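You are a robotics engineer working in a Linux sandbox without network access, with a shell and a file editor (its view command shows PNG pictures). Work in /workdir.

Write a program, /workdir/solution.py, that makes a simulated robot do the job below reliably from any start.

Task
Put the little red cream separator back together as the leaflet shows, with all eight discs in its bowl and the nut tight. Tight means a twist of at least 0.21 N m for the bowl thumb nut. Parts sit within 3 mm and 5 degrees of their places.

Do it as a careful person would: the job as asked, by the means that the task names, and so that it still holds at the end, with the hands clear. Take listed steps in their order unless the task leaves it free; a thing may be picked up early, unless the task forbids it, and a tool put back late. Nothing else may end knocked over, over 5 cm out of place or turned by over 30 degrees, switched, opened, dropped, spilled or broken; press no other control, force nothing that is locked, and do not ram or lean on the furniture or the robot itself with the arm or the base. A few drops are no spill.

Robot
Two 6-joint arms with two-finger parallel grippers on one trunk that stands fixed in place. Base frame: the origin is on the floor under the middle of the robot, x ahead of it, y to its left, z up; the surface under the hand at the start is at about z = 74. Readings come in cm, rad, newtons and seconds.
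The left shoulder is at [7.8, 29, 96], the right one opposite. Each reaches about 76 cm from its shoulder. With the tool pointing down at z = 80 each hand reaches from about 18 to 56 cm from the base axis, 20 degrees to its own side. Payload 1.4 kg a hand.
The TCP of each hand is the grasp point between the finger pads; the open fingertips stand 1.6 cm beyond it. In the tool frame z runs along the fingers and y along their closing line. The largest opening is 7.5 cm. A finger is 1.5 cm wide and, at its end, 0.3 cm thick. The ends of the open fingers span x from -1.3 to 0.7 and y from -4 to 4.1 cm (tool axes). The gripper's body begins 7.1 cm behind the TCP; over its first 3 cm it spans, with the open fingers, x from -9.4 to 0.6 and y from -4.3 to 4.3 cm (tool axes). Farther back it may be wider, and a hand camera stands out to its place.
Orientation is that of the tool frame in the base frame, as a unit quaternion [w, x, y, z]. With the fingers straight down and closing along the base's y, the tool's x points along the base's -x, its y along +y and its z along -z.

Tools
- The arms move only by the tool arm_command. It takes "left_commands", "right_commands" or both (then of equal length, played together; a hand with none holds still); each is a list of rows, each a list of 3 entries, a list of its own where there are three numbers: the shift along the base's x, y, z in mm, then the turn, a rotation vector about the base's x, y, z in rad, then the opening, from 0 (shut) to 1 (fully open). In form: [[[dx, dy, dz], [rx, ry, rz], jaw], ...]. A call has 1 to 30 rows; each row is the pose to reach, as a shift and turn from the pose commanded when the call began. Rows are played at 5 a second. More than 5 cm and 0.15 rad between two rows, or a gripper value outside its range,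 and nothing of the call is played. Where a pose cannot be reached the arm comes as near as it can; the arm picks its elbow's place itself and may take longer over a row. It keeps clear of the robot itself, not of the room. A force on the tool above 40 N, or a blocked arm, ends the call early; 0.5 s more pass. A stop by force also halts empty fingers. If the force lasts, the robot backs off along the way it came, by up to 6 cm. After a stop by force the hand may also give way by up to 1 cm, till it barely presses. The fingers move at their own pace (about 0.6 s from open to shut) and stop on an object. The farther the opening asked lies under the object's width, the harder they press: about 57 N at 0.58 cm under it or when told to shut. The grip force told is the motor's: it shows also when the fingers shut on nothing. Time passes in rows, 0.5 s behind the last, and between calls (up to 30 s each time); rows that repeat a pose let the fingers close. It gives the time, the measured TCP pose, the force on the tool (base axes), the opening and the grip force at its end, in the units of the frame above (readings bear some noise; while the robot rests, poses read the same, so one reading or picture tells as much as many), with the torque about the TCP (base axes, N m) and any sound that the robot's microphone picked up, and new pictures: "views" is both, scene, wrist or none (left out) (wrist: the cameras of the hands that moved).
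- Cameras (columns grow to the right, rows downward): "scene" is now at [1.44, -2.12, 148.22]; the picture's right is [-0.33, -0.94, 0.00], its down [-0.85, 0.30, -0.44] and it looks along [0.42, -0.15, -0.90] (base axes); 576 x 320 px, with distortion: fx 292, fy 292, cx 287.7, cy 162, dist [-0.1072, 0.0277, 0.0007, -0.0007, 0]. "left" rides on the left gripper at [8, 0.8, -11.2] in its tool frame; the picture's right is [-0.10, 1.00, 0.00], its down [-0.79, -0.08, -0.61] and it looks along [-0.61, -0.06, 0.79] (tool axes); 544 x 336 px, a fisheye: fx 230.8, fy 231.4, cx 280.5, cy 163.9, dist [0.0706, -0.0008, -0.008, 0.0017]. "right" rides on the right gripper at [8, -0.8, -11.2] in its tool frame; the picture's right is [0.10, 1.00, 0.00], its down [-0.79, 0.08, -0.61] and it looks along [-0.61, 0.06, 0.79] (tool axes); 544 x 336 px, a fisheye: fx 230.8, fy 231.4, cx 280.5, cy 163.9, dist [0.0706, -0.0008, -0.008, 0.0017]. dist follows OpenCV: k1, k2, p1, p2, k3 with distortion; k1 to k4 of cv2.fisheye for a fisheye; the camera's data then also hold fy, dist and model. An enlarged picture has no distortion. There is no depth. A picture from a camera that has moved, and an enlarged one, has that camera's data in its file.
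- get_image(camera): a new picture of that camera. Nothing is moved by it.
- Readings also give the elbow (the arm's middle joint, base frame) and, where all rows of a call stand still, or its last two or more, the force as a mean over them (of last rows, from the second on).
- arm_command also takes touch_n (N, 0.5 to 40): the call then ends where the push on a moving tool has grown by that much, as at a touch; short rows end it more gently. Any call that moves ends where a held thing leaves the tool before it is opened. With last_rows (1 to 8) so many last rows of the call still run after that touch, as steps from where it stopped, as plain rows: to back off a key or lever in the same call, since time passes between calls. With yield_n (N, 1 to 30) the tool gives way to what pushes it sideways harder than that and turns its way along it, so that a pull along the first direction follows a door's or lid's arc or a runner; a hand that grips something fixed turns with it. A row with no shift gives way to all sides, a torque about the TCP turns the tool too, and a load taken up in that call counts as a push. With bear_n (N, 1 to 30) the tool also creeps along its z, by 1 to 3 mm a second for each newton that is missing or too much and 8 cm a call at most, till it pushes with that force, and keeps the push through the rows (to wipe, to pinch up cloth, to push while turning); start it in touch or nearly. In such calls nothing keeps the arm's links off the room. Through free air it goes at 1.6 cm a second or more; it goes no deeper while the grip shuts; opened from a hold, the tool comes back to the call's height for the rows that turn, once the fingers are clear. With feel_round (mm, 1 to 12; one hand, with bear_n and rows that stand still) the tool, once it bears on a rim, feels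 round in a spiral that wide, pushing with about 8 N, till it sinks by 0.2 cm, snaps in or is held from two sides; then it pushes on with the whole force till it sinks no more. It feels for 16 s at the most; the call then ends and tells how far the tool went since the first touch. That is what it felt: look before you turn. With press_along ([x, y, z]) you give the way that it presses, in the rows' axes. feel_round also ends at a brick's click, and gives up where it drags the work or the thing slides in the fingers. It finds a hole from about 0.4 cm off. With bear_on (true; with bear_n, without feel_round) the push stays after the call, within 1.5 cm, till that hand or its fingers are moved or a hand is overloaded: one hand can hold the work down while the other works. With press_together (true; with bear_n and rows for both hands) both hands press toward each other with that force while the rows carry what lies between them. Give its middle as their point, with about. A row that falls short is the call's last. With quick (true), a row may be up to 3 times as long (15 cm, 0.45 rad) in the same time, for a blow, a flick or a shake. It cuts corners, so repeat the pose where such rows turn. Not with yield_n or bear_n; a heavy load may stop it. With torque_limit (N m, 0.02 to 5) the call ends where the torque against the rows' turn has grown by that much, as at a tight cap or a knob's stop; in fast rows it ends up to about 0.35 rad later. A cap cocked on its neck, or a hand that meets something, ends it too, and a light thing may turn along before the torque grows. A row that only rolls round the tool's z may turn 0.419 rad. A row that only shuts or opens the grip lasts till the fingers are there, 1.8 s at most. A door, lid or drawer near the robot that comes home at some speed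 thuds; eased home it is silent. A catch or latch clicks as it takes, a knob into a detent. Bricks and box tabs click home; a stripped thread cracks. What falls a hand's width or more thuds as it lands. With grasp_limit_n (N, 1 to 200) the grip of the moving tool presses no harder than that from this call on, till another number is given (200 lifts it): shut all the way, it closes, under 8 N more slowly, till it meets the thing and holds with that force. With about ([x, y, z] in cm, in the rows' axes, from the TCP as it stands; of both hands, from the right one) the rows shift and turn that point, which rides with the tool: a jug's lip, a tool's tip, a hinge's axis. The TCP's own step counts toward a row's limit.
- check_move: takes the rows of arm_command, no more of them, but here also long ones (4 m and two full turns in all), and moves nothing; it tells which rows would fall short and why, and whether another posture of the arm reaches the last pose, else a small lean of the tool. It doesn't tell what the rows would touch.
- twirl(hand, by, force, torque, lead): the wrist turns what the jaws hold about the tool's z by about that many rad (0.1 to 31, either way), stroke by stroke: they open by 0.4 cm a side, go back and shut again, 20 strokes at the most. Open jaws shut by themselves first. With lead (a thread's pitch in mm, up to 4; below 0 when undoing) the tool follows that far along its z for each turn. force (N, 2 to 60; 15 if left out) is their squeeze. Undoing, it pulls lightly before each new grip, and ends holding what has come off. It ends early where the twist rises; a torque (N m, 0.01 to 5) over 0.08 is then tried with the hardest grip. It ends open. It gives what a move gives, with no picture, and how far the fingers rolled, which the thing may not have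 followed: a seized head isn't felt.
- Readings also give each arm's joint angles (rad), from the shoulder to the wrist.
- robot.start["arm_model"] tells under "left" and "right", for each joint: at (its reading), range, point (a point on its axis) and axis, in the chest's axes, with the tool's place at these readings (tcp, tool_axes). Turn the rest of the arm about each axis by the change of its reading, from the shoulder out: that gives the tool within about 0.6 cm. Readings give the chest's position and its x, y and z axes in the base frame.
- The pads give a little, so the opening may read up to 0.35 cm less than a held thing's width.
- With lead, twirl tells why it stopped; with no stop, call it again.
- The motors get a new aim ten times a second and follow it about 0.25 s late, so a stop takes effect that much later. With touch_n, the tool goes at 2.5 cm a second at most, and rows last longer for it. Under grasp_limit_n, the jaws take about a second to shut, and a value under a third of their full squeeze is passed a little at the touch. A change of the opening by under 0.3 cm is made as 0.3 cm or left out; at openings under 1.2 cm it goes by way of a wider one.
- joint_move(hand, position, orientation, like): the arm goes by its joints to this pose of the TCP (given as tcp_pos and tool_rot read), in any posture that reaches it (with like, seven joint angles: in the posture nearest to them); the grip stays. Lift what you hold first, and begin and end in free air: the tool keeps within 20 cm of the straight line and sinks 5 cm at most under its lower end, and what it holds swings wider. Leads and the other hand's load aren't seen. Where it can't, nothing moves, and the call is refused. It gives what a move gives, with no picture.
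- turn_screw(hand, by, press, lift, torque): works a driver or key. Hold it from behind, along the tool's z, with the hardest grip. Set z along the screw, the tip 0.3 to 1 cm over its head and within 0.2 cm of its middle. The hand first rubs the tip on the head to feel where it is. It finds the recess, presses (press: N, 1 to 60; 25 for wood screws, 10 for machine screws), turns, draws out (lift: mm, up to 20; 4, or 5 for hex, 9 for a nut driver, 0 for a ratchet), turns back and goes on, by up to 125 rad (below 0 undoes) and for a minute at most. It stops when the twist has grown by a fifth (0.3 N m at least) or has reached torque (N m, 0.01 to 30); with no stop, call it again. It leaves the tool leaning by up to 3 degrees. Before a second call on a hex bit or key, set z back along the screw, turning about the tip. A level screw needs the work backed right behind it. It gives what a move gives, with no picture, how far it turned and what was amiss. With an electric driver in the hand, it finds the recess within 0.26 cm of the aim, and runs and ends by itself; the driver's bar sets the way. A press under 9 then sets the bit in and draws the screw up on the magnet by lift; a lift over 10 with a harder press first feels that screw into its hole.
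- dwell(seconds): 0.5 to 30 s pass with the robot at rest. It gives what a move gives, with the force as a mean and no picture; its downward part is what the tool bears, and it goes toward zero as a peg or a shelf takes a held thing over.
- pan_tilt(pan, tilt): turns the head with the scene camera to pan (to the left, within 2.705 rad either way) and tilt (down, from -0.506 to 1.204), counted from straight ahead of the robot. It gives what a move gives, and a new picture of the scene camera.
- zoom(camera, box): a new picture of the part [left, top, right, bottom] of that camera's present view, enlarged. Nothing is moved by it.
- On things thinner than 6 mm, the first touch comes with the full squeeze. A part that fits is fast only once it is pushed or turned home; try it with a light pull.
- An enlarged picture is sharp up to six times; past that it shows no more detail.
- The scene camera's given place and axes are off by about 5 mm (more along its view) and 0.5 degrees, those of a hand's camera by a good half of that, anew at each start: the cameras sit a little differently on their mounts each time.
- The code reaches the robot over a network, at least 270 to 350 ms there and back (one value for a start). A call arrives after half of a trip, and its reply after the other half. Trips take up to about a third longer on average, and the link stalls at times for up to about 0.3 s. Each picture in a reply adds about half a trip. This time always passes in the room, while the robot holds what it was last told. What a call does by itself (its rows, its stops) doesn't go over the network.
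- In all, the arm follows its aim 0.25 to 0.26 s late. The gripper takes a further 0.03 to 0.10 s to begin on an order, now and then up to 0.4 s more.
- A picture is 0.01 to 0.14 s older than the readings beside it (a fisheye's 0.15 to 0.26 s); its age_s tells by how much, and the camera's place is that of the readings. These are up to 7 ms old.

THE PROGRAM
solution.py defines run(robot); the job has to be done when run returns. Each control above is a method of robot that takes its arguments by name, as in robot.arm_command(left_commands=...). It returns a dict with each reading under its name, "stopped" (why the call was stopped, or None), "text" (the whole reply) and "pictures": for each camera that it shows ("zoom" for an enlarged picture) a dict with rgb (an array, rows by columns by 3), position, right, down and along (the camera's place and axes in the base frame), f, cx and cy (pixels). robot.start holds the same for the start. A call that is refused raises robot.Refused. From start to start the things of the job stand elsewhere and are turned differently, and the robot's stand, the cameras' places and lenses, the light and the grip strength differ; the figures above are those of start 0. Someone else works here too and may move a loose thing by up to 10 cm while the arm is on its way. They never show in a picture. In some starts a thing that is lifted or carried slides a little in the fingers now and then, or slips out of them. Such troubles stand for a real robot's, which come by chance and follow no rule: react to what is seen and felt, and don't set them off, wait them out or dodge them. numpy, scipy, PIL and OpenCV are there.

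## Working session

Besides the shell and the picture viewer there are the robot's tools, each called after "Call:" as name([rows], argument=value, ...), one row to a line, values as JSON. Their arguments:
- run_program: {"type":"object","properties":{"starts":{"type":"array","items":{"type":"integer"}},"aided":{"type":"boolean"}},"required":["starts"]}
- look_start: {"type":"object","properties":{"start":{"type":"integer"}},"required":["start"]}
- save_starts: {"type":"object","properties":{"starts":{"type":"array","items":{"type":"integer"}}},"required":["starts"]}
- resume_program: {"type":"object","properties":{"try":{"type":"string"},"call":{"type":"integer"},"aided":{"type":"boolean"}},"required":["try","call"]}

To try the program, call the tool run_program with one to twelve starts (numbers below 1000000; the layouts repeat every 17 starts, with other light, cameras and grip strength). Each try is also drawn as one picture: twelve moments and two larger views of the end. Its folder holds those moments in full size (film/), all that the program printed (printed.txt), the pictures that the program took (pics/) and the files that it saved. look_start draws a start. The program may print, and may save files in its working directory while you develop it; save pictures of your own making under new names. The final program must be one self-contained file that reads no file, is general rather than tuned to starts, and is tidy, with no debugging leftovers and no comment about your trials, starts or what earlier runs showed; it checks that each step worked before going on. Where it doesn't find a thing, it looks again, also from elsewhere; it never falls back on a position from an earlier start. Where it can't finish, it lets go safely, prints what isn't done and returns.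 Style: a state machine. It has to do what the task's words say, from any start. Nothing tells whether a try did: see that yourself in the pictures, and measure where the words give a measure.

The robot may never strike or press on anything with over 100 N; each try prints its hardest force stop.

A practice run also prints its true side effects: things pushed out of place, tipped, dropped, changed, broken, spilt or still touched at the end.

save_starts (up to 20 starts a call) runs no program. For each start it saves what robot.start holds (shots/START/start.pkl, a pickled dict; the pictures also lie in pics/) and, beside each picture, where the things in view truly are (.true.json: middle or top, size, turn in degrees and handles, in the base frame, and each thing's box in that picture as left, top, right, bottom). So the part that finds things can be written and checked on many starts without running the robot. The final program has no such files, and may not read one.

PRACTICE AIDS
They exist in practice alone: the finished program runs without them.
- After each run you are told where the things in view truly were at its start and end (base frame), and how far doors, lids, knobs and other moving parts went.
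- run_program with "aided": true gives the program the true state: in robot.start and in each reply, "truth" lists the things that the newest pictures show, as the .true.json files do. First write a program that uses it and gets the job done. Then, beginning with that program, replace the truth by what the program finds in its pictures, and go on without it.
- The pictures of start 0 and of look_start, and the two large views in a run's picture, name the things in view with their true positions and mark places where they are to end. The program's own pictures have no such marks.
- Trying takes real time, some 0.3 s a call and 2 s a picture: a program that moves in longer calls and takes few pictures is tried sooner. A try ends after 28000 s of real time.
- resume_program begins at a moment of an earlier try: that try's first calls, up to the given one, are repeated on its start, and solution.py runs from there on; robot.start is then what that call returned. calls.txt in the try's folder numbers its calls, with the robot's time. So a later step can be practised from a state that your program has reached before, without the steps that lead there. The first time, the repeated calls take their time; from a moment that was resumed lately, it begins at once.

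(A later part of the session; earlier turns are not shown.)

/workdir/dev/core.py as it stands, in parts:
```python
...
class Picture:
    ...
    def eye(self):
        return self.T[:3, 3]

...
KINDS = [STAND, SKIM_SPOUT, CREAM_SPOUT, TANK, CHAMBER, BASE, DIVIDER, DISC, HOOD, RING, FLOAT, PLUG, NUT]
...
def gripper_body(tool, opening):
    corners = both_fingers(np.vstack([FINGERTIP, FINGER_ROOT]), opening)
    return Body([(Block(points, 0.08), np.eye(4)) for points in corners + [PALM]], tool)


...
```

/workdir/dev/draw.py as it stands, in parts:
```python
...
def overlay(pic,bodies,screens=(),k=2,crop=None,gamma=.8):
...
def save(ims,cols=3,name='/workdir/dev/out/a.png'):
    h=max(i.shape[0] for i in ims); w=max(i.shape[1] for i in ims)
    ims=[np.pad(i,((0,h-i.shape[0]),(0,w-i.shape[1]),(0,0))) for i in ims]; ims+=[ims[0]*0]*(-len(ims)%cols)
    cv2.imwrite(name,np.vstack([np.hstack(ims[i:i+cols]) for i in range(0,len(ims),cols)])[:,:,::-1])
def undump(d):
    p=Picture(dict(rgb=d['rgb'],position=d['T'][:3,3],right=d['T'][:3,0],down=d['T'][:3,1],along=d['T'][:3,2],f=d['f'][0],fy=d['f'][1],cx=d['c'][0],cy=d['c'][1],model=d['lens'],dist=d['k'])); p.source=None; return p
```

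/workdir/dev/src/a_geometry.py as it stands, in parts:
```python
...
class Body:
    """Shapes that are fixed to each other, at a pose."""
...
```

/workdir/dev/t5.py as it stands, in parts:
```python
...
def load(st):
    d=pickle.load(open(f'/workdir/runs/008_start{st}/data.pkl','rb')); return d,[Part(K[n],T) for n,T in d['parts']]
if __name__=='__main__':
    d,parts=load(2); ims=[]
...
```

```bash
cd /workdir && cat dev/src/g_job.py dev/dbg.py dev/draw.py
```

```text
# ---------------------------------------------------------------- the job

class Failure(Exception):
    """The job can't go on."""


def lined_up(T, target, keep_bearing):
    """The target, turned about its axis to be nearest to the pose unless its bearing matters."""
    return target if keep_bearing else pose(target[:3, 3], swing(T[:3, 2], target[:3, 2]) @ T[:3, :3])


class Job:
    """A state machine: each state is a method that returns the next state."""

    def __init__(self, robot):
        self.robot = robot
        self.world = World(robot)
        self.steps = list(STEPS)
        self.arm = self.part = self.plan = self.load = None
        self.attempts = 0

    def note(self, *what):
        pass

    @property
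    def step(self):
        return self.steps[0]

    @property
    def grip(self):
        return GRIPS[self.step.kind]

    @property
    def tower(self):
        return [part for part in self.world.parts if part.seated]

    @property
    def support(self):
        return self.world.of_kind(self.step.on)[0]

    @property
    def held(self):
        return Body(self.load.pieces, self.arm.tool @ self.load.T)

    def seat(self):
        """Where the part of this step belongs."""
        support = self.support
        seat = support.T @ pose(UP * self.step.height)
        if self.step.bearing is not None:
            seat = seat @ spin(yaw_of(self.world.stand.T) + self.step.bearing - yaw_of(seat))
        return seat

    def clear_height(self):
        """Height over the seat at which the part passes over the tower."""
        return max(part.top for part in self.tower) - self.seat()[2, 3] + 1.2

    def travel(self, arm, goal, **options):
        stopped = arm.move(route(self.world, arm, goal, self.load if arm is self.arm else None), **options)
        self.note("travel", stopped)
        return stopped

    def park(self, arm):
        if np.linalg.norm((arm.tool - arm.parked())[:3, 3]) > 3:
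            self.travel(arm, arm.parked())

    def take_over(self, arm):
        """Makes this arm the one that works."""
        for other in self.world.arms:
            if other is not arm:
                self.park(other)
        self.arm = arm
        if not arm.calibrated:
            self.calibrate(arm)

    def calibrate(self, arm):
        """Looks at the table from a few sides to learn the arm's errors."""
        stand, side = self.world.stand.position, np.sign(arm.turret[1])
        height = max(body.top for body in self.world.bodies()) + 10
        fingers_found, views = False, 0
        for aside, back, turned, tilt in ((22, 8, 25, 15), (5, 9, -20, 25), (15, 14, 0, 20), (10, 5, 10, 30)):
            way = (stand + [0, side * aside, 0] - arm.turret) * [1, 1, 0]
            place = arm.turret * [1, 1, 0] + unit(way) * min(np.linalg.norm(way) - back, 44) + UP * height
            heading = np.arctan2(way[1], way[0]) - side * turned * DEG
            self.travel(arm, pose(place, tool_axes(heading, tilt * DEG)), opening=FULL_OPENING)
            fingers_found = fingers_found or arm.find_fingers()
            views += fingers_found and self.world.locate_camera(arm.look_round())
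            if views == 2:
                arm.calibrated = True
                return
        raise Failure(f"the {arm.side} hand's camera can't find its bearings")

    def descend(self, goal, touch, speed=SLOW):
        """Moves straight to the goal and stops at a touch.  Returns the height that is left."""
        for _ in range(3):
            before = self.arm.tool[2, 3]
            stopped = self.arm.move([(goal, True, speed)], free=False, touch_n=touch)
            left = self.arm.tool[2, 3] - goal[2, 3]
            self.note("descend", stopped, left)
            if not stopped or left < 0.15 or before - self.arm.tool[2, 3] < 0.15:
                break
        return left

    # ------------------------------------------------------------ states

    def survey(self):
        world = self.world
        for arm in world.arms:
            arm.move([(arm.parked(), False, FAST)])
        for pan in (-0.15, 0.5, -0.8):
            for guess in search(world.head.aim(pan, 1.0), STAND, pose((45, 0, MAT)), (30, 55), 2):
                centre = guess[:3, 3]
                pictures = [world.head.look(centre + [1, 0, 1], 60)]
                world.admit(world.sightings(pictures[0], STAND, centre, (6, 6), False))
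                if world.parts:
                    world.stand.seated = True
                    pictures += [world.head.look(centre + [1, aside, 1], 60) for aside in (27, -32)]
                    world.find_in(pictures, centre, (28, 56))
                    return self.look_elsewhere if world.missing() else self.choose
        raise Failure("the stand is not found")

    def look_elsewhere(self):
        world = self.world
        for offset in ((-14, 34), (14, 34), (-14, -42), (12, -42), (-14, 0), (14, 0), (0, 58), (0, -64)):
            centre = world.stand.position + (*offset, 1)
            if world.find_in([world.head.look(centre, 60)], centre, (20, 30)):
                return self.choose
        raise Failure("not found: " + ", ".join(kind.name for kind in world.missing()))

    def choose(self):
        """Picks the part, the arm and the grip for the next step."""
        if not self.steps:
            return self.finish
        world, step = self.world, self.step
        parts = [part for part in world.of_kind(step.kind) if not part.seated]
        self.part = min(parts, key=lambda part: np.linalg.norm(part.position - world.stand.position))
        plans = [best_plan(world, arm, self.part, self.seat(), self.clear_height() + 1, self.tower,
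                           step.bearing is not None) for arm in world.arms]
        if not any(plans):
            raise Failure(f"no arm can bring the {step.kind.name} to its place")
        self.plan = min(filter(None, plans), key=lambda plan: plan.cost + (plan.arm is not self.arm))
        if not self.plan.arm.calibrated:
            self.take_over(self.plan.arm)
            return self.choose
        self.take_over(self.plan.arm)
        return self.approach

    def approach(self):
        """Brings the open hand over the part and measures where that is."""
        world, arm, part = self.world, self.arm, self.part
        self.travel(arm, raised(part.T @ self.plan.hold, pick_rise(part)), opening=self.grip.opening)
        picture = arm.look(part.points())
        fit = world.observe(picture, part, tries=3)
        self.note("approach", picture, fit)
        if fit.support < GOOD_FIT:
            raise Failure(f"the {part.kind.name} is not where it was")
        return self.grasp

    def grasp(self):
        arm, part, grip = self.arm, self.part, self.grip
        goal = part.T @ self.plan.hold
        arm.move([(goal @ inverse(self.plan.hold) @ raised(self.plan.hold, pick_rise(part) - 1.5), True, BRISK)])
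        self.descend(goal, 15)
        arm.settle(goal)
        self.note("at grip", twist_to(arm.tool, goal))
        arm.set_opening(0, 2, grasp_limit_n=grip.force)
        self.note("closed", arm.width)
        if abs(arm.width - grip.width + 0.1) > 0.35:
            raise Failure(f"the {part.kind.name} is not in the fingers")
        return self.lift

    def lift(self):
        world, arm, part = self.world, self.arm, self.part
        if part.in_holder:
            world.fixtures.append(world.holder_of(part))
            part.in_holder = False
        world.parts.remove(part)
        contact = np.array(self.grip.contact)
        slip = apply(inverse(arm.tool) @ part.T @ self.plan.hold, contact) - contact
        self.load = Body(part.pieces, pose(slip * [1, 0, 1]) @ inverse(self.plan.hold))
        arm.move([(raised(arm.tool, pick_rise(part)), True, 1.0)])
        self.note("lifted", arm.width)
        return self.carry

    def carry(self):
        self.travel(self.arm, raised(self.plan.target, self.clear_height()) @ inverse(self.load.T))
        return self.align

    def measure(self):
        """Measures the tower and the held part in one picture.  Returns whether both were seen."""
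        world, arm = self.world, self.arm
        rim = max(self.tower, key=lambda part: part.kind.shape.radius * 0 + (part.kind.shape.radius > 5) * part.top)
        points = np.vstack([self.held.points(), rim.T[:3, 3] + Lathe.revolve((5.2, rim.kind.shape.height), np.arange(8) * np.pi / 4)])
        picture = arm.look(points)
        marks = list(dict.fromkeys([rim, self.support, self.tower[-1]]))
        fits = [world.observe(picture, part, [self.held]) for part in marks]
        pivot = apply(arm.tool, self.grip.contact)
        for scale in (1, 3):
            prior = spread(np.array([0.2, 0.04, 0.2]) * scale, np.array([1, 3, 1]) * scale * DEG, arm.tool[:3, :3])
            fit = match(picture, [self.held], world.screens(picture, [self.held]), pivot, prior, tries=3)
            if fit.support > GOOD_FIT:
                self.load.T = inverse(arm.tool) @ motion(fit.twist, pivot) @ self.held.T
                break
        self.note("measure", picture, fits, fit)
        return fit.support > GOOD_FIT and any(fit.support > GOOD_FIT for fit in fits)

    def tool_over_seat(self, height):
        target = lined_up(self.held.T, self.seat() @ pose(UP * height), self.step.bearing is not None)
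        return target @ inverse(self.load.T)

    def align(self):
        """Lines the part up with its seat, first over the tower and then just over the seat's mouth."""
        arm, height = self.arm, self.step.mouth + 0.5
        if not self.measure():
            raise Failure(f"the {self.step.kind.name} is not seen in the hand")
        arm.move([(self.tool_over_seat(self.clear_height() - 0.3), True, SLOW), (self.tool_over_seat(height), True, 1.0)])
        for _ in range(3):
            if not self.measure():
                raise Failure(f"the {self.step.kind.name} is not seen in the hand")
            miss = twist_to(self.held.T, self.tool_over_seat(height) @ self.load.T)
            self.note("align", miss)
            arm.settle(self.tool_over_seat(height), 0.06)
            if np.linalg.norm(miss[:2]) < 0.3 and np.linalg.norm(miss[3:]) < 3 * DEG:
                break
        return self.insert

    def insert(self):
        left = self.descend(self.tool_over_seat(self.step.drop), 12)
        self.note("inserted", left, twist_to(self.arm.tool, self.tool_over_seat(self.step.drop)))
        return self.release

    def release(self):
        arm = self.arm
        rise = self.clear_height() - self.step.drop + 0.5
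        self.part.T = lined_up(self.held.T, self.seat(), False)
        arm.set_opening(self.grip.opening, 2)
        self.load = None
        arm.move([(raised(arm.tool, 1.5), True, SLOW), (raised(arm.tool, max(rise, pick_rise(self.part))), True, BRISK)])
        return self.verify

    def verify(self):
        """Looks whether the part sits on its seat."""
        world, part, support = self.world, self.part, self.support
        picture = self.arm.look(np.vstack([part.points(), support.points()[support.points()[:, 2] > part.position[2] - 1]]))
        for mark in dict.fromkeys([world.stand, support]):
            world.observe(picture, mark, [part])
        world.parts.append(part)
        turns = 3 * DEG if len(part.pieces) > 1 else 0.01 * DEG
        world.belief.renew(part, spread([0.12, 0.12, 0.3], [2 * DEG, 2 * DEG, turns]), support.rates(part.position))
        fit = world.observe(picture, part, tries=3)
        miss = twist_to(lined_up(part.T, self.seat(), self.step.bearing is not None), part.T)
        self.note("verify", picture, fit, miss)
        if fit.support < GOOD_FIT or np.abs(miss[:3]).max() > 1.0:
            raise Failure(f"the {part.kind.name} is not on its seat")
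        part.seated = True
        self.steps.pop(0)
        return self.choose

    def finish(self):
        for arm in self.world.arms:
            self.park(arm)
        return None


def run(robot):
    job = Job(robot)
    state = job.survey
    try:
        while state:
            state = state()
    except Failure as failure:
        print("Not done:", failure)

# ---- dev harness
import pickle, time, zlib, base64, traceback, io
np.set_printoptions(precision=2,suppress=True,linewidth=200)
class Counter:
    def __init__(s,robot,n=0): s._r=robot; s.n=n; s.start=robot.start; s.Refused=robot.Refused; s.clock=0
    def __getattr__(s,name):
        f=getattr(s._r,name)
        def g(**k):
            r=f(**k); s.n+=1; s.clock=r.get('clock',s.clock)
            if 'sound' in r.get('text','').lower() or 'heard' in r.get('text','').lower(): LOG.append(f"   [{s.n}] SOUND "+' | '.join(l for l in r['text'].split('\n') if 'sound' in l.lower() or 'heard' in l.lower())[:200])
            if r.get('stopped'): LOG.append(f"   [{s.n}] STOP "+str(r['stopped'])[:200])
            return r
        return g
LOG=[]
def fmt(x):
    if isinstance(x,Fit): return 'fit(%.2f/%d %s %s)'%(x.support,x.count,x.twist[:3].round(2),(x.twist[3:]/DEG).round(1))
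    if isinstance(x,np.ndarray) and x.shape==(6,): return '%s %s'%(x[:3].round(2),(x[3:]/DEG).round(1))
    if isinstance(x,list): return ' '.join(fmt(y) for y in x)
    if isinstance(x,float): return '%.2f'%x
    return str(x)
def note(job,*what):
    n=job.robot.n; items=[]
    for x in what:
        if isinstance(x,Picture):
            a=x.source if isinstance(x.source,Arm) else None
            d=dict(rgb=x.rgb,T=x.T.copy(),f=x.focal,c=x.centre,lens=x.lens,k=x.k,what=what[0],parts=[(p.kind.name,p.T.copy(),p.in_holder) for p in job.world.parts],held=(job.part.kind.name,job.held.T) if job.load else None,tool=a.tool if a else None,width=a.width if a else None)
            pickle.dump(d,open(f'p{n:04d}.pkl','wb'))
        else: items.append(fmt(x))
    a=job.arm
    if a is not None and what[0] in('descend','closed','lifted','inserted','twist'): items.append('F%s g%.0f'%(np.array(a.reply[a.side+'_force']).round(0),a.reply.get(a.side+'_grip_force',0)))
    LOG.append(f"  [{n} {job.robot.clock:.0f}s] "+' '.join(items))
Job.note=note
def statics():
    S={'k'+k.name:k for k in KINDS}; S.update({'p'+k.name:k.pieces for k in KINDS}); S.update({'s%d'%i:s for i,s in enumerate(STEPS)}); S.update(PEG=PEG,BARS=BARS,SOCKET=SOCKET)
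    S.update({'c'+n:v for n,v in globals().items() if isinstance(v,type) and n in('Job','World','Belief','Head','Arm','Part','Body','Plan','Kinematics','Calibration','Picture','Target','Stage')}); return S
def freeze(job):
    S={id(v):k for k,v in statics().items()}; S[id(job.robot)]='robot'
    class P(pickle.Pickler):
        def persistent_id(s,o):
            if isinstance(o,Picture): return 'view' if o is job.world.head.view else 'none'
            if isinstance(o,np.ndarray) and o.dtype==np.uint8 and o.ndim==3: return 'img%d,%d'%o.shape[:2]
            return S.get(id(o))
    b=io.BytesIO(); v=job.world.head.view; pickle.dump(None if v is None else dict(position=v.T[:3,3],right=v.T[:3,0],down=v.T[:3,1],along=v.T[:3,2],f=v.focal[0],fy=v.focal[1],cx=v.centre[0],cy=v.centre[1],model=v.lens,dist=v.k),b); P(b).dump(job); return zlib.compress(b.getvalue())
def thaw(blob,robot):
    b=io.BytesIO(zlib.decompress(blob)); v=pickle.load(b); S=statics(); S['robot']=robot; S['none']=None
    if v: S['view']=Picture({**v,'rgb':np.zeros((320,576,3),np.uint8)})
    class U(pickle.Unpickler):
        def persistent_load(s,k): return np.zeros((*map(int,k[3:].split(',')),3),np.uint8) if k.startswith('img') else S[k]
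    job=U(b).load()
    if v: S['view'].source=job.world.head
    return job
RESUME=None; STOP_AT=None; HOOK=None
def run(robot):
    if RESUME:
        n,name,blob=RESUME; robot=Counter(robot,n); job=thaw(base64.b64decode(blob),robot); state=getattr(job,name)
    else:
        robot=Counter(robot); job=Job(robot); state=job.survey
    t0=time.time(); end='done'
    try:
        if HOOK: state=HOOK(job,state)
        while state:
            name=state.__name__; k=len(STEPS)-len(job.steps)
            if name in('choose','insert','tighten','release','verify','grasp','align'): open(f's{robot.n:04d}_{k}_{name}.bin','wb').write(freeze(job))
            if name=='choose' and STOP_AT is not None and k>=STOP_AT: end='stopped'; break
            if name=='approach' and job.plan: LOG.append(f"== step {k} {job.step.kind.name} {job.arm.side} cost {job.plan.cost:.1f} tilt {angle_between(job.plan.hold[:3,2],-UP)/DEG:.0f} at {job.part.position}")
            elif name not in('choose','grasp','lift','carry','align','insert','release','verify'): LOG.append('-> '+name)
            state=state(); open('log.txt','w').write('\n'.join(LOG)+'\n')
    except Failure as f: end='FAILURE '+str(f)
    except Exception: end='CRASH '+traceback.format_exc()[-700:]
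    LOG.append(end); open('log.txt','w').write('\n'.join(LOG)+'\n')
    print(end,'| step',len(STEPS)-len(job.steps),'real %.0f s'%(time.time()-t0))
from core import *
def overlay(pic,bodies,screens=(),k=2,crop=None,gamma=.8):
    im=cv2.resize((255*(pic.rgb/255.)**gamma).astype(np.uint8),None,fx=k,fy=k,interpolation=cv2.INTER_CUBIC)
    P,T=visible_outline(pic,list(bodies),list(screens))
    if len(P):
        u,n=pic.trace(P,T); off,s=pic.edges(u,n,2)
        for (x,y),o,w in zip((u+.5)*k-.5,off,s):
            im[int(round(y)):int(round(y))+1+(k>2),int(round(x)):int(round(x))+1+(k>2)]=(0,255,0) if w*np.exp(-.5*(o/.9)**2)>.4 else (255,0,255)
    if crop is not None:
        c=(pic.project(crop[0])*k).astype(int); h=crop[1]//2; im=np.pad(im,((h,h),(h,h),(0,0)))[c[1]:c[1]+2*h,c[0]:c[0]+2*h]
    return im
def save(ims,cols=3,name='/workdir/dev/out/a.png'):
    h=max(i.shape[0] for i in ims); w=max(i.shape[1] for i in ims)
    ims=[np.pad(i,((0,h-i.shape[0]),(0,w-i.shape[1]),(0,0))) for i in ims]; ims+=[ims[0]*0]*(-len(ims)%cols)
    cv2.imwrite(name,np.vstack([np.hstack(ims[i:i+cols]) for i in range(0,len(ims),cols)])[:,:,::-1])
def undump(d):
    p=Picture(dict(rgb=d['rgb'],position=d['T'][:3,3],right=d['T'][:3,0],down=d['T'][:3,1],along=d['T'][:3,2],f=d['f'][0],fy=d['f'][1],cx=d['c'][0],cy=d['c'][1],model=d['lens'],dist=d['k'])); p.source=None; return p
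```

View /workdir/start0/pics/000_scene.png

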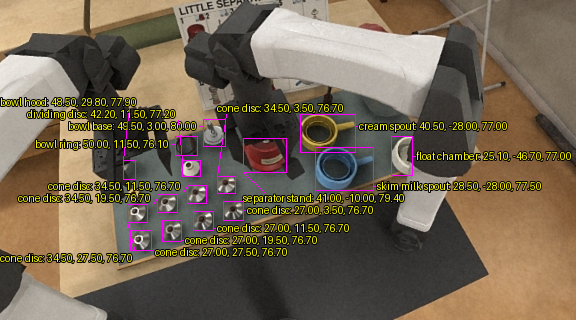

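Call:
run_program(starts=[0,4])

```text
start 0: the program ran to its end; ended at 100 s after 37 calls; force stops 0; side effects: skimmer ring is still touched; picture: runs/010_start0/film.png
truly, at the start (base frame, cm): separator stand middle [41.0, -10.0, 79.4], turned -90.0 degrees; bowl base middle [49.5, 3.0, 80.0], turned -90.0 degrees; bowl ring middle [50.0, 11.5, 76.1], turned -90.0 degrees; cone disc middle [27.0, 3.5, 76.7], turned -90.0 degrees; cone disc middle [27.0, 11.5, 76.7], turned -90.0 degrees; cone disc middle [27.0, 19.5, 76.7], turned -90.0 degrees; cone disc middle [27.0, 27.5, 76.7], turned -90.0 degrees; cone disc middle [34.5, 3.5, 76.7], turned -90.0 degrees; cone disc middle [34.5, 11.5, 76.7], turned -90.0 degrees; cone disc middle [34.5, 19.5, 76.7], turned -90.0 degrees; cone disc middle [34.5, 27.5, 76.7], turned -90.0 degrees; dividing disc middle [42.2, 11.5, 77.2], turned -90.0 degrees; bowl hood middle [48.5, 29.8, 77.9], turned -52.0 degrees; skim milk spout middle [28.5, -28.0, 77.5], turned -90.0 degrees; cream spout middle [40.5, -28.0, 77.0], turned -90.0 degrees; float chamber middle [25.1, -46.7, 77.0], turned -132.0 degrees
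truly, at the end (base frame, cm): separator stand middle [41.0, -10.0, 79.4], turned -90.0 degrees; bowl base middle [41.0, -10.0, 86.2], turned -102.0 degrees; bowl ring middle [50.4, 11.7, 76.1], turned -85.0 degrees; cone disc middle [27.0, 3.5, 76.7], turned -90.0 degrees; cone disc middle [27.0, 11.5, 76.7], turned -90.0 degrees; cone disc middle [27.0, 19.5, 76.7], turned -90.0 degrees; cone disc middle [27.0, 27.5, 76.7], turned -90.0 degrees; cone disc middle [34.5, 3.5, 76.7], turned -90.0 degrees; cone disc middle [34.5, 11.5, 76.7], turned -90.0 degrees; cone disc middle [34.5, 19.5, 76.7], turned -90.0 degrees; cone disc middle [34.5, 27.5, 76.7], turned -90.0 degrees; dividing disc middle [42.2, 11.5, 77.2], turned -90.0 degrees; bowl hood middle [48.5, 29.8, 77.9], turned -52.0 degrees; skim milk spout middle [28.5, -28.0, 77.5], turned -90.0 degrees; cream spout middle [40.5, -28.0, 77.0], turned -90.0 degrees; float chamber middle [25.1, -46.7, 77.0], turned -132.0 degrees
FAILURE the bowl ring is not in the fingers | step 1 real 296 s

start 4: the program ran to its end; ended at 81 s after 33 calls; force stops 0; side effects: skimmer board is still touched; skimmer ring is still touched; picture: runs/010_start4/film.png
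truly, at the start (base frame, cm): separator stand middle [46.0, -10.0, 79.4], turned -90.0 degrees; bowl base middle [54.5, 3.0, 80.0], turned -90.0 degrees; bowl ring middle [55.0, 11.5, 76.1], turned -90.0 degrees; cone disc middle [32.0, 3.5, 76.7], turned -90.0 degrees; cone disc middle [32.0, 11.5, 76.7], turned -90.0 degrees; cone disc middle [32.0, 19.5, 76.7], turned -90.0 degrees; cone disc middle [32.0, 27.5, 76.7], turned -90.0 degrees; cone disc middle [39.5, 3.5, 76.7], turned -90.0 degrees; cone disc middle [39.5, 11.5, 76.7], turned -90.0 degrees; cone disc middle [39.5, 19.5, 76.7], turned -90.0 degrees; cone disc middle [39.5, 27.5, 76.7], turned -90.0 degrees; dividing disc middle [47.2, 11.5, 77.2], turned -90.0 degrees; bowl hood middle [50.8, 30.3, 77.9], turned -15.0 degrees; skim milk spout middle [33.5, -28.1, 77.5], turned -90.0 degrees; cream spout middle [45.5, -28.1, 77.0], turned -90.0 degrees; float chamber middle [31.8, -47.6, 77.0], turned -5.0 degrees
truly, at the end (base frame, cm): separator stand middle [46.0, -10.0, 79.4], turned -90.0 degrees; bowl base middle [46.1, -10.0, 86.2], turned -102.0 degrees; bowl ring middle [55.2, 11.4, 76.1], turned -95.0 degrees; cone disc middle [32.0, 3.5, 76.7], turned -90.0 degrees; cone disc middle [32.0, 11.5, 76.7], turned -90.0 degrees; cone disc middle [32.0, 19.5, 76.7], turned -90.0 degrees; cone disc middle [32.0, 27.5, 76.7], turned -90.0 degrees; cone disc middle [39.5, 3.5, 76.7], turned -90.0 degrees; cone disc middle [39.5, 11.5, 76.7], turned -90.0 degrees; cone disc middle [39.5, 19.5, 76.7], turned -90.0 degrees; cone disc middle [39.5, 27.5, 76.7], turned -90.0 degrees; dividing disc middle [47.2, 11.5, 77.2], turned -90.0 degrees; bowl hood middle [50.8, 30.3, 77.9], turned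 -15.0 degrees; skim milk spout middle [33.5, -28.1, 77.5], turned -90.0 degrees; cream spout middle [45.5, -28.1, 77.0], turned -90.0 degrees; float chamber middle [31.8, -47.6, 77.0], turned -5.0 degrees
FAILURE the bowl ring is not in the fingers | step 1 real 240 s
```

```bash
cd /workdir && cat runs/010_start0/log.txt; echo; cat runs/010_start4/log.txt; ls runs/010_start0 runs/010_start0/film
```

```text
-> survey
  [7 37s] travel None
  [10 43s] travel None
== step 0 bowl base right cost 0.8 tilt 25 at [49.28  3.17 74.9 ]
  [12 50s] travel None
  [13 50s] approach fit(0.57/349 [-0.56  0.43  0.5 ] [ 0.5 -0.1  0.1])
  [15 55s] descend None -0.13 F[0. 0. 0.] g0
  [17 57s] at grip [0.03 0.03 0.12] [ 0.  -0.  -0.2]
  [18 59s] closed 1.32 F[ 1.  0. -0.] g37
  [19 62s] lifted 1.32 F[-2. -1. -4.] g37
  [20 68s] travel None
  [21 68s] measure fit(0.60/345 [-0.03  0.13 -0.05] [-0.   0.2 -0. ]) fit(0.52/297 [-0.05 -0.04  0.  ] [-0.1 -0.2  0. ])
  [23 71s] measure fit(0.62/299 [-0.02 -0.02 -0.03] [-0.1  0.2 -0.1]) fit(0.54/297 [-0.01 -0.    0.01] [ 0.  -0.1 -0. ])
  [23 71s] align [ 0.07 -0.18 -0.15] [0.1 0.1 0. ]
  [26 76s] descend None 0.05 F[ 0.  1. -1.] g36
  [26 76s] inserted 0.05 [-0.06  0.15 -0.05] [-0.1 -0.  -0. ] F[ 0.  1. -1.] g36
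  [29 80s] verify fit(0.50/349 [-0.   -0.1   0.08] [ 0.5 -0.6 -0. ]) [ 0.04 -0.05  0.09] [ 0.5 -0.6 -0. ]
== step 1 bowl ring right cost 6.6 tilt 35 at [49.78 11.73 75.9 ]
  [31 90s] travel None
  [32 90s] approach fit(0.69/80 [-0.05 -0.08  0.08] [-0.1  0.1 -0. ])
  [34 94s] descend None -0.22 F[-3. -2.  1.] g0
  [36 97s] at grip [-0.04 -0.09 -0.31] [ 0.1 -0.  -0. ]
  [37 99s] closed 4.73 F[4. 5. 1.] g10
FAILURE the bowl ring is not in the fingers

-> survey
  [7 30s] travel None
  [10 36s] travel None
== step 0 bowl base left cost 2.4 tilt 35 at [54.85  3.69 74.94]
  [12 41s] travel None
  [13 41s] approach fit(0.70/347 [-0.2   0.2  -0.17] [0.2 0.7 0.1])
  [15 46s] descend None 0.01 F[ 1. -0.  1.] g0
  [15 46s] at grip [-0.   -0.04 -0.01] [ 0.  -0.1 -0.1]
  [16 48s] closed 1.34 F[-0.  0.  1.] g36
  [17 50s] lifted 1.34 F[-0.  0. -3.] g36
  [18 54s] travel None
  [19 54s] measure fit(0.67/346 [-0.1  -0.03 -0.  ] [-0.   0.2 -0. ]) fit(0.61/297 [-0.03  0.01  0.09] [-0.7 -0.4 -0. ])
  [21 57s] measure fit(0.66/306 [ 0.05  0.11 -0.01] [ 0.   0.2 -0. ]) fit(0.62/297 [ 0. -0.  0.] [0. 0. 0.])
  [21 57s] align [-0.12 -0.18  0.25] [ 0.1  0.1 -0. ]
  [24 62s] descend None 0.01 F[-5.  6. -2.] g36
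  [24 62s] inserted 0.01 [ 0.01  0.08 -0.01] [ 0.1  0.1 -0. ] F[-5.  6. -2.] g36
  [27 66s] verify fit(0.67/315 [ 0.07 -0.03 -0.02] [ 0.   0.1 -0. ]) [ 0.04 -0.01 -0.01] [ 0.1  0.1 -0. ]
== step 1 bowl ring left cost 6.4 tilt 35 at [55.47 12.3  75.9 ]
  [28 73s] travel None
  [29 73s] approach fit(0.77/78 [-0.12 -0.25  0.19] [-0.2  0.1 -0. ])
  [31 77s] descend None -0.25 F[ 2. -1.  1.] g0
  [32 78s] at grip [0.05 0.02 0.03] [-0.1 -0.4  0.1]
  [33 81s] closed 4.90 F[-1.  0.  1.] g4
FAILURE the bowl ring is not in the fingers
runs/010_start0:
calls.txt
film
film.png
log.txt
p0013.pkl
p0021.pkl
p0023.pkl
p0029.pkl
p0032.pkl
pics
printed.txt
s0006_0_choose.bin
s0011_0_choose.bin
s0013_0_grasp.bin
s0020_0_align.bin
s0025_0_insert.bin
s0026_0_release.bin
s0028_0_verify.bin
s0029_1_choose.bin
s0032_1_grasp.bin
solution.py

runs/010_start0/film:
00_0s.png
01_9s.png
02_11s.png
03_43s.png
04_50s.png
05_55s.png
06_62s.png
07_68s.png
08_74s.png
09_89s.png
10_94s.png
11_100s.png
```

View /workdir/runs/010_start0/film.png

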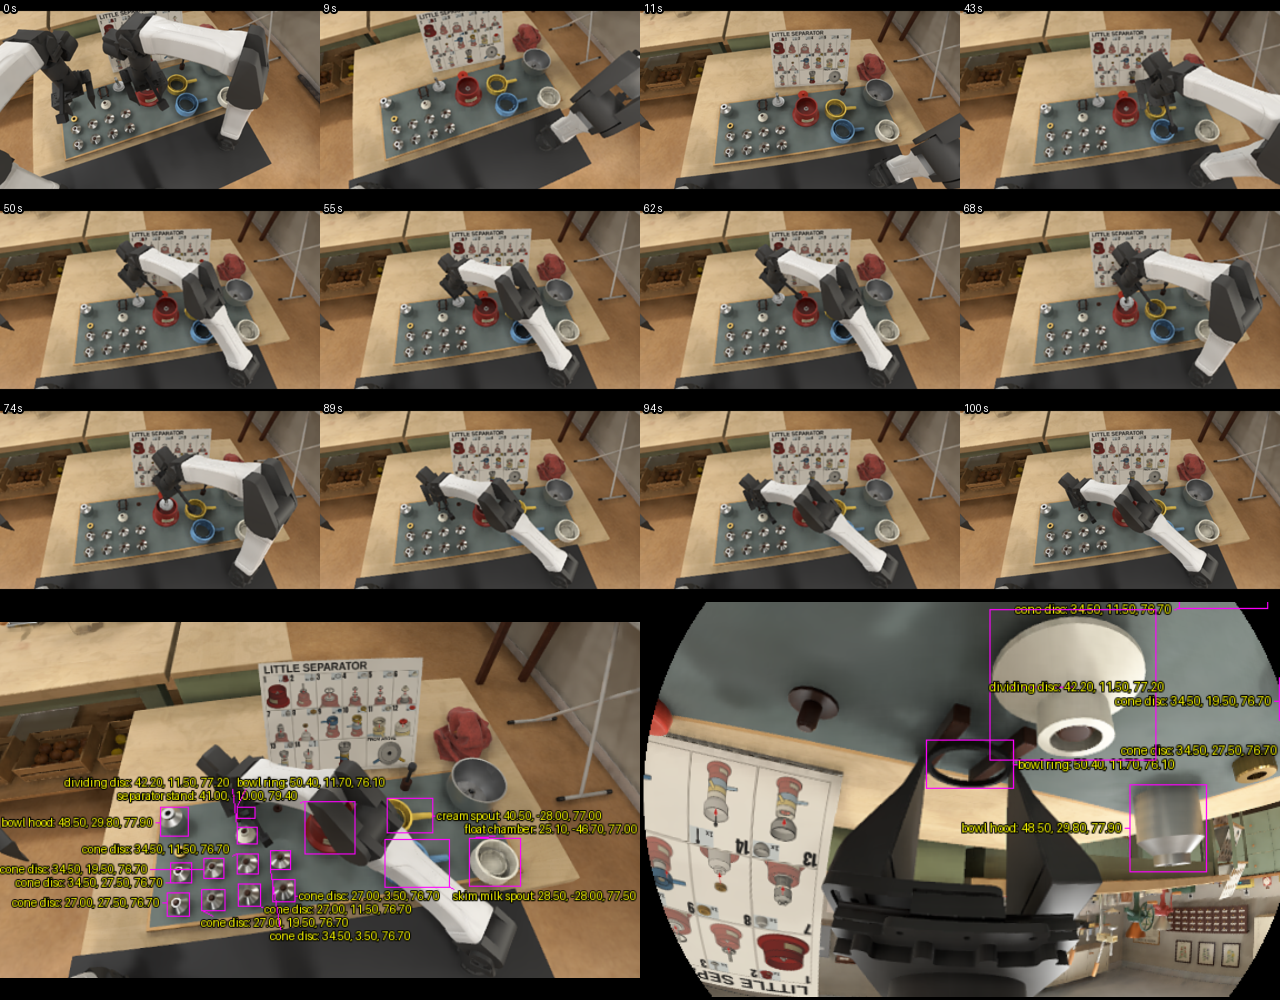

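```bash
cd /workdir/dev && cat > show.py <<'E'
import sys,pickle
from draw import *
K={k.name:k for k in KINDS}
def bodies(d):
    B=[Body(K[n].pieces,T) for n,T,h in d['parts']]
    if d['held']: B.append(Body(K[d['held'][0]].pieces,d['held'][1]))
    return B
def one(f,raw=False,k=1,gamma=.8):
    d=pickle.load(open(f,'rb')); p=undump(d); B=bodies(d)
    sc=[gripper_body(d['tool'],d['width'])] if d['tool'] is not None else []
    im=overlay(p,[] if raw else B,sc,k=k,gamma=gamma)
    cv2.putText(im,f.split('/')[-2][-9:]+' '+f.split('/')[-1][1:5]+' '+d['what'],(4,14),0,.5,(255,255,0),1); return im
if __name__=='__main__':
    a=sys.argv[1:]; raw='-r' in a; k=2 if '-2' in a else 1; a=[x for x in a if x[0]!='-']
    ims=[]
    for x in a:
        r,ns=x.split(':'); import glob; D=glob.glob(f'/workdir/runs/{r}')[0]
        ims+=[one(f'{D}/p{int(n):04d}.pkl',raw,k) for n in ns.split(',')]
    save(ims,cols=min(len(ims),3 if len(ims)!=4 else 2))
E
python3 show.py -r 010_start0:32 010_start4:29; cd ..; tail -5 runs/010_start0/calls.txt | cut -c1-300; ls runs/010_start0/pics | tail -4
```

```text
33 92.7 s arm_command
34 94.4 s arm_command
35 95.7 s arm_command
36 96.9 s arm_command
37 99.4 s arm_command
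038_zoom.json
038_zoom.png
042_zoom.json
042_zoom.png
```

View /workdir/dev/out/a.png

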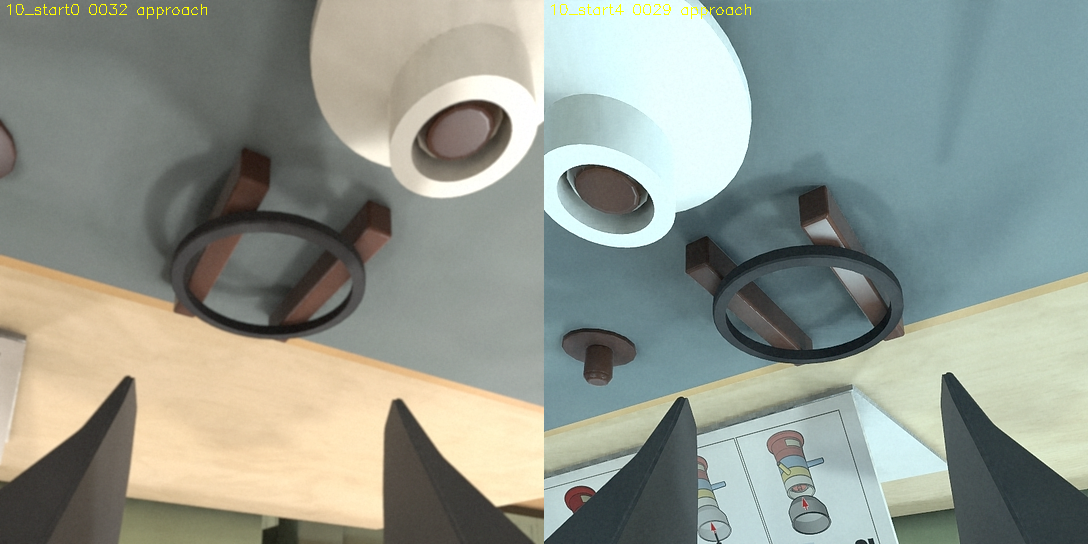

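```bash
cd /workdir/dev && cat refine.py | head -60; cat > t10.py <<'E'
from show import *
def back(p,u,z):
    d=p.T[:3,:3]@np.r_[(np.array(u)-p.centre)/p.focal,1]; return p.eye+d*(z-p.eye[2])/d[2]
d=pickle.load(open('../runs/010_start0/p0032.pkl','rb')); p=undump(d); ring=[T for n,T,h in d['parts'] if n=='bowl ring'][0][:3,3]
for u,z in (((243,148),74.9),((270,158),74.9),((241,177),75.9),((270,188),75.9),((368,200),74.9),((390,209),74.9),((365,227),75.9),((391,238),75.9),((173,313),75.9),((190,317),75.9)): print(u,(back(p,u,z)-ring).round(2))
d=pickle.load(open('../runs/010_start4/p0029.pkl','rb')); p=undump(d); ring=[T for n,T,h in d['parts'] if n=='bowl ring'][0][:3,3]
for u,z in (((799,191),74.9),((826,185),74.9),((802,226),75.9),((830,219),75.9),((686,242),74.9),((708,235),74.9),((686,273),75.9),((709,265),75.9),((904,336),75.9),((888,339),75.9)): print(u,(back(p,np.array(u)-[544,0],z)-ring).round(2))
E
python3 t10.py
```

```text
import sys,pickle; sys.path.insert(0,'dev')
from draw import *
np.set_printoptions(precision=2,suppress=True,linewidth=170)
def refine(profile,smooth,views,reaches=(8,6,5,4,3,3,2,2),sigma=.1,fixed=(),extra=()):
    """views: list of [picture,T,cov,screens]"""
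    V=np.array(profile,float); V0=V.copy(); n=len(V); tw=[np.zeros(6) for _ in views]
    for L in reaches:
        sh=Lathe(V,smooth); H=np.eye(2*n)/sigma**2; b=-(V-V0).ravel()/sigma**2; back=[]; sup=np.zeros(n); tot=np.zeros(n)+1e-6; S=[]
        for i in range(n):
            if V0[i,0]==0: H[2*i,2*i]+=1e8
        for i,c in fixed: H[2*i+c,2*i+c]+=1e8
        for (pic,T,cov,scr),t in zip(views,tw):
            piv=apply(T,sh.middle); Tn=motion(t,piv)@T; P,Tg=visible_outline(pic,[Body(solid(sh),Tn)],list(scr)+[Body([e],Tn) for e in extra])
            if len(P)<20: back.append(None); continue
            u,nn=pic.trace(P,Tg); off,w=pic.edges(u,nn,L); agree=w*np.exp(-.5*(off/.9)**2); S.append(agree.mean()); w=w/(1+(off/max(.8,L/2.5))**2)**2/(1+len(P)/100)
            Jp=np.einsum('ni,nij->nj',nn,pixel_rates(pic,P,piv+t[:3])); Q=apply(inverse(Tn),P); rz=np.c_[np.hypot(Q[:,0],Q[:,1]),Q[:,2]]
            s=np.clip(((rz[:,None]-sh.start)*sh.along).sum(2),0,sh.length); d=np.linalg.norm(rz[:,None]-sh.start-s[...,None]*sh.along,axis=2); i0=d.argmin(1); k=np.arange(len(P)); f=s[k,i0]/sh.length[i0]; i1=(i0+1)%n
            gr=(Jp[:,:3]*(unit(Q*[1,1,0])@Tn[:3,:3].T)).sum(1); gz=Jp[:,:3]@Tn[:3,2]; J=np.zeros((len(P),2*n))
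            J[k,2*i0]+=gr*(1-f);J[k,2*i0+1]+=gz*(1-f);J[k,2*i1]+=gr*f;J[k,2*i1+1]+=gz*f
            vi=np.where(f<.01,i0,np.where(f>.99,i1,-1)); np.add.at(sup,vi[vi>=0],agree[vi>=0]); np.add.at(tot,vi[vi>=0],1)
            pr=np.linalg.inv(cov); A=np.linalg.inv((Jp.T*w)@Jp+pr); B=(Jp.T*w)@J; c=Jp.T@(w*off)-pr@t
            H+=(J.T*w)@J-B.T@A@B; b+=J.T@(w*off)-B.T@A@c; back.append((A,B,c))
        dv=np.linalg.solve(H,b); V=V+dv.reshape(-1,2); V[V0[:,0]==0,0]=0
        for j,x in enumerate(back):
            if x: tw[j]=tw[j]+x[0]@(x[2]-x[1]@dv)
    print(' '.join(f'({r:.2f},{z:.2f}|{s/t:.1f}/{t:.0f})' for (r,z),s,t in zip(V,sup,tot))); print('  support',np.array(S))
    return V,[motion(t,apply(v[1],sh.middle))@v[1] for v,t in zip(views,tw)]
(243, 148) [-3.4  -2.23 -1.  ]
(270, 158) [-3.43 -1.54 -1.  ]
(241, 177) [-3.53 -2.27 -0.  ]
(270, 188) [-3.54 -1.54 -0.  ]
(368, 200) [-3.41  1.34 -1.  ]
(390, 209) [-3.41  2.04 -1.  ]
(365, 227) [-3.5   1.17 -0.  ]
(391, 238) [-3.47  2.01 -0.  ]
(173, 313) [ 2.94 -2.23 -0.  ]
(190, 317) [ 2.9  -1.64 -0.  ]
(799, 191) [-3.58  1.58 -1.01]
(826, 185) [-3.43  2.25 -1.01]
(802, 226) [-3.51  1.57 -0.01]
(830, 219) [-3.38  2.26 -0.01]
(686, 242) [-3.52 -1.97 -1.01]
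(708, 235) [-3.45 -1.28 -1.01]
(686, 273) [-3.5  -1.97 -0.01]
(709, 265) [-3.46 -1.24 -0.01]
(904, 336) [ 2.91  2.26 -0.01]
(888, 339) [ 2.81  1.71 -0.01]
```

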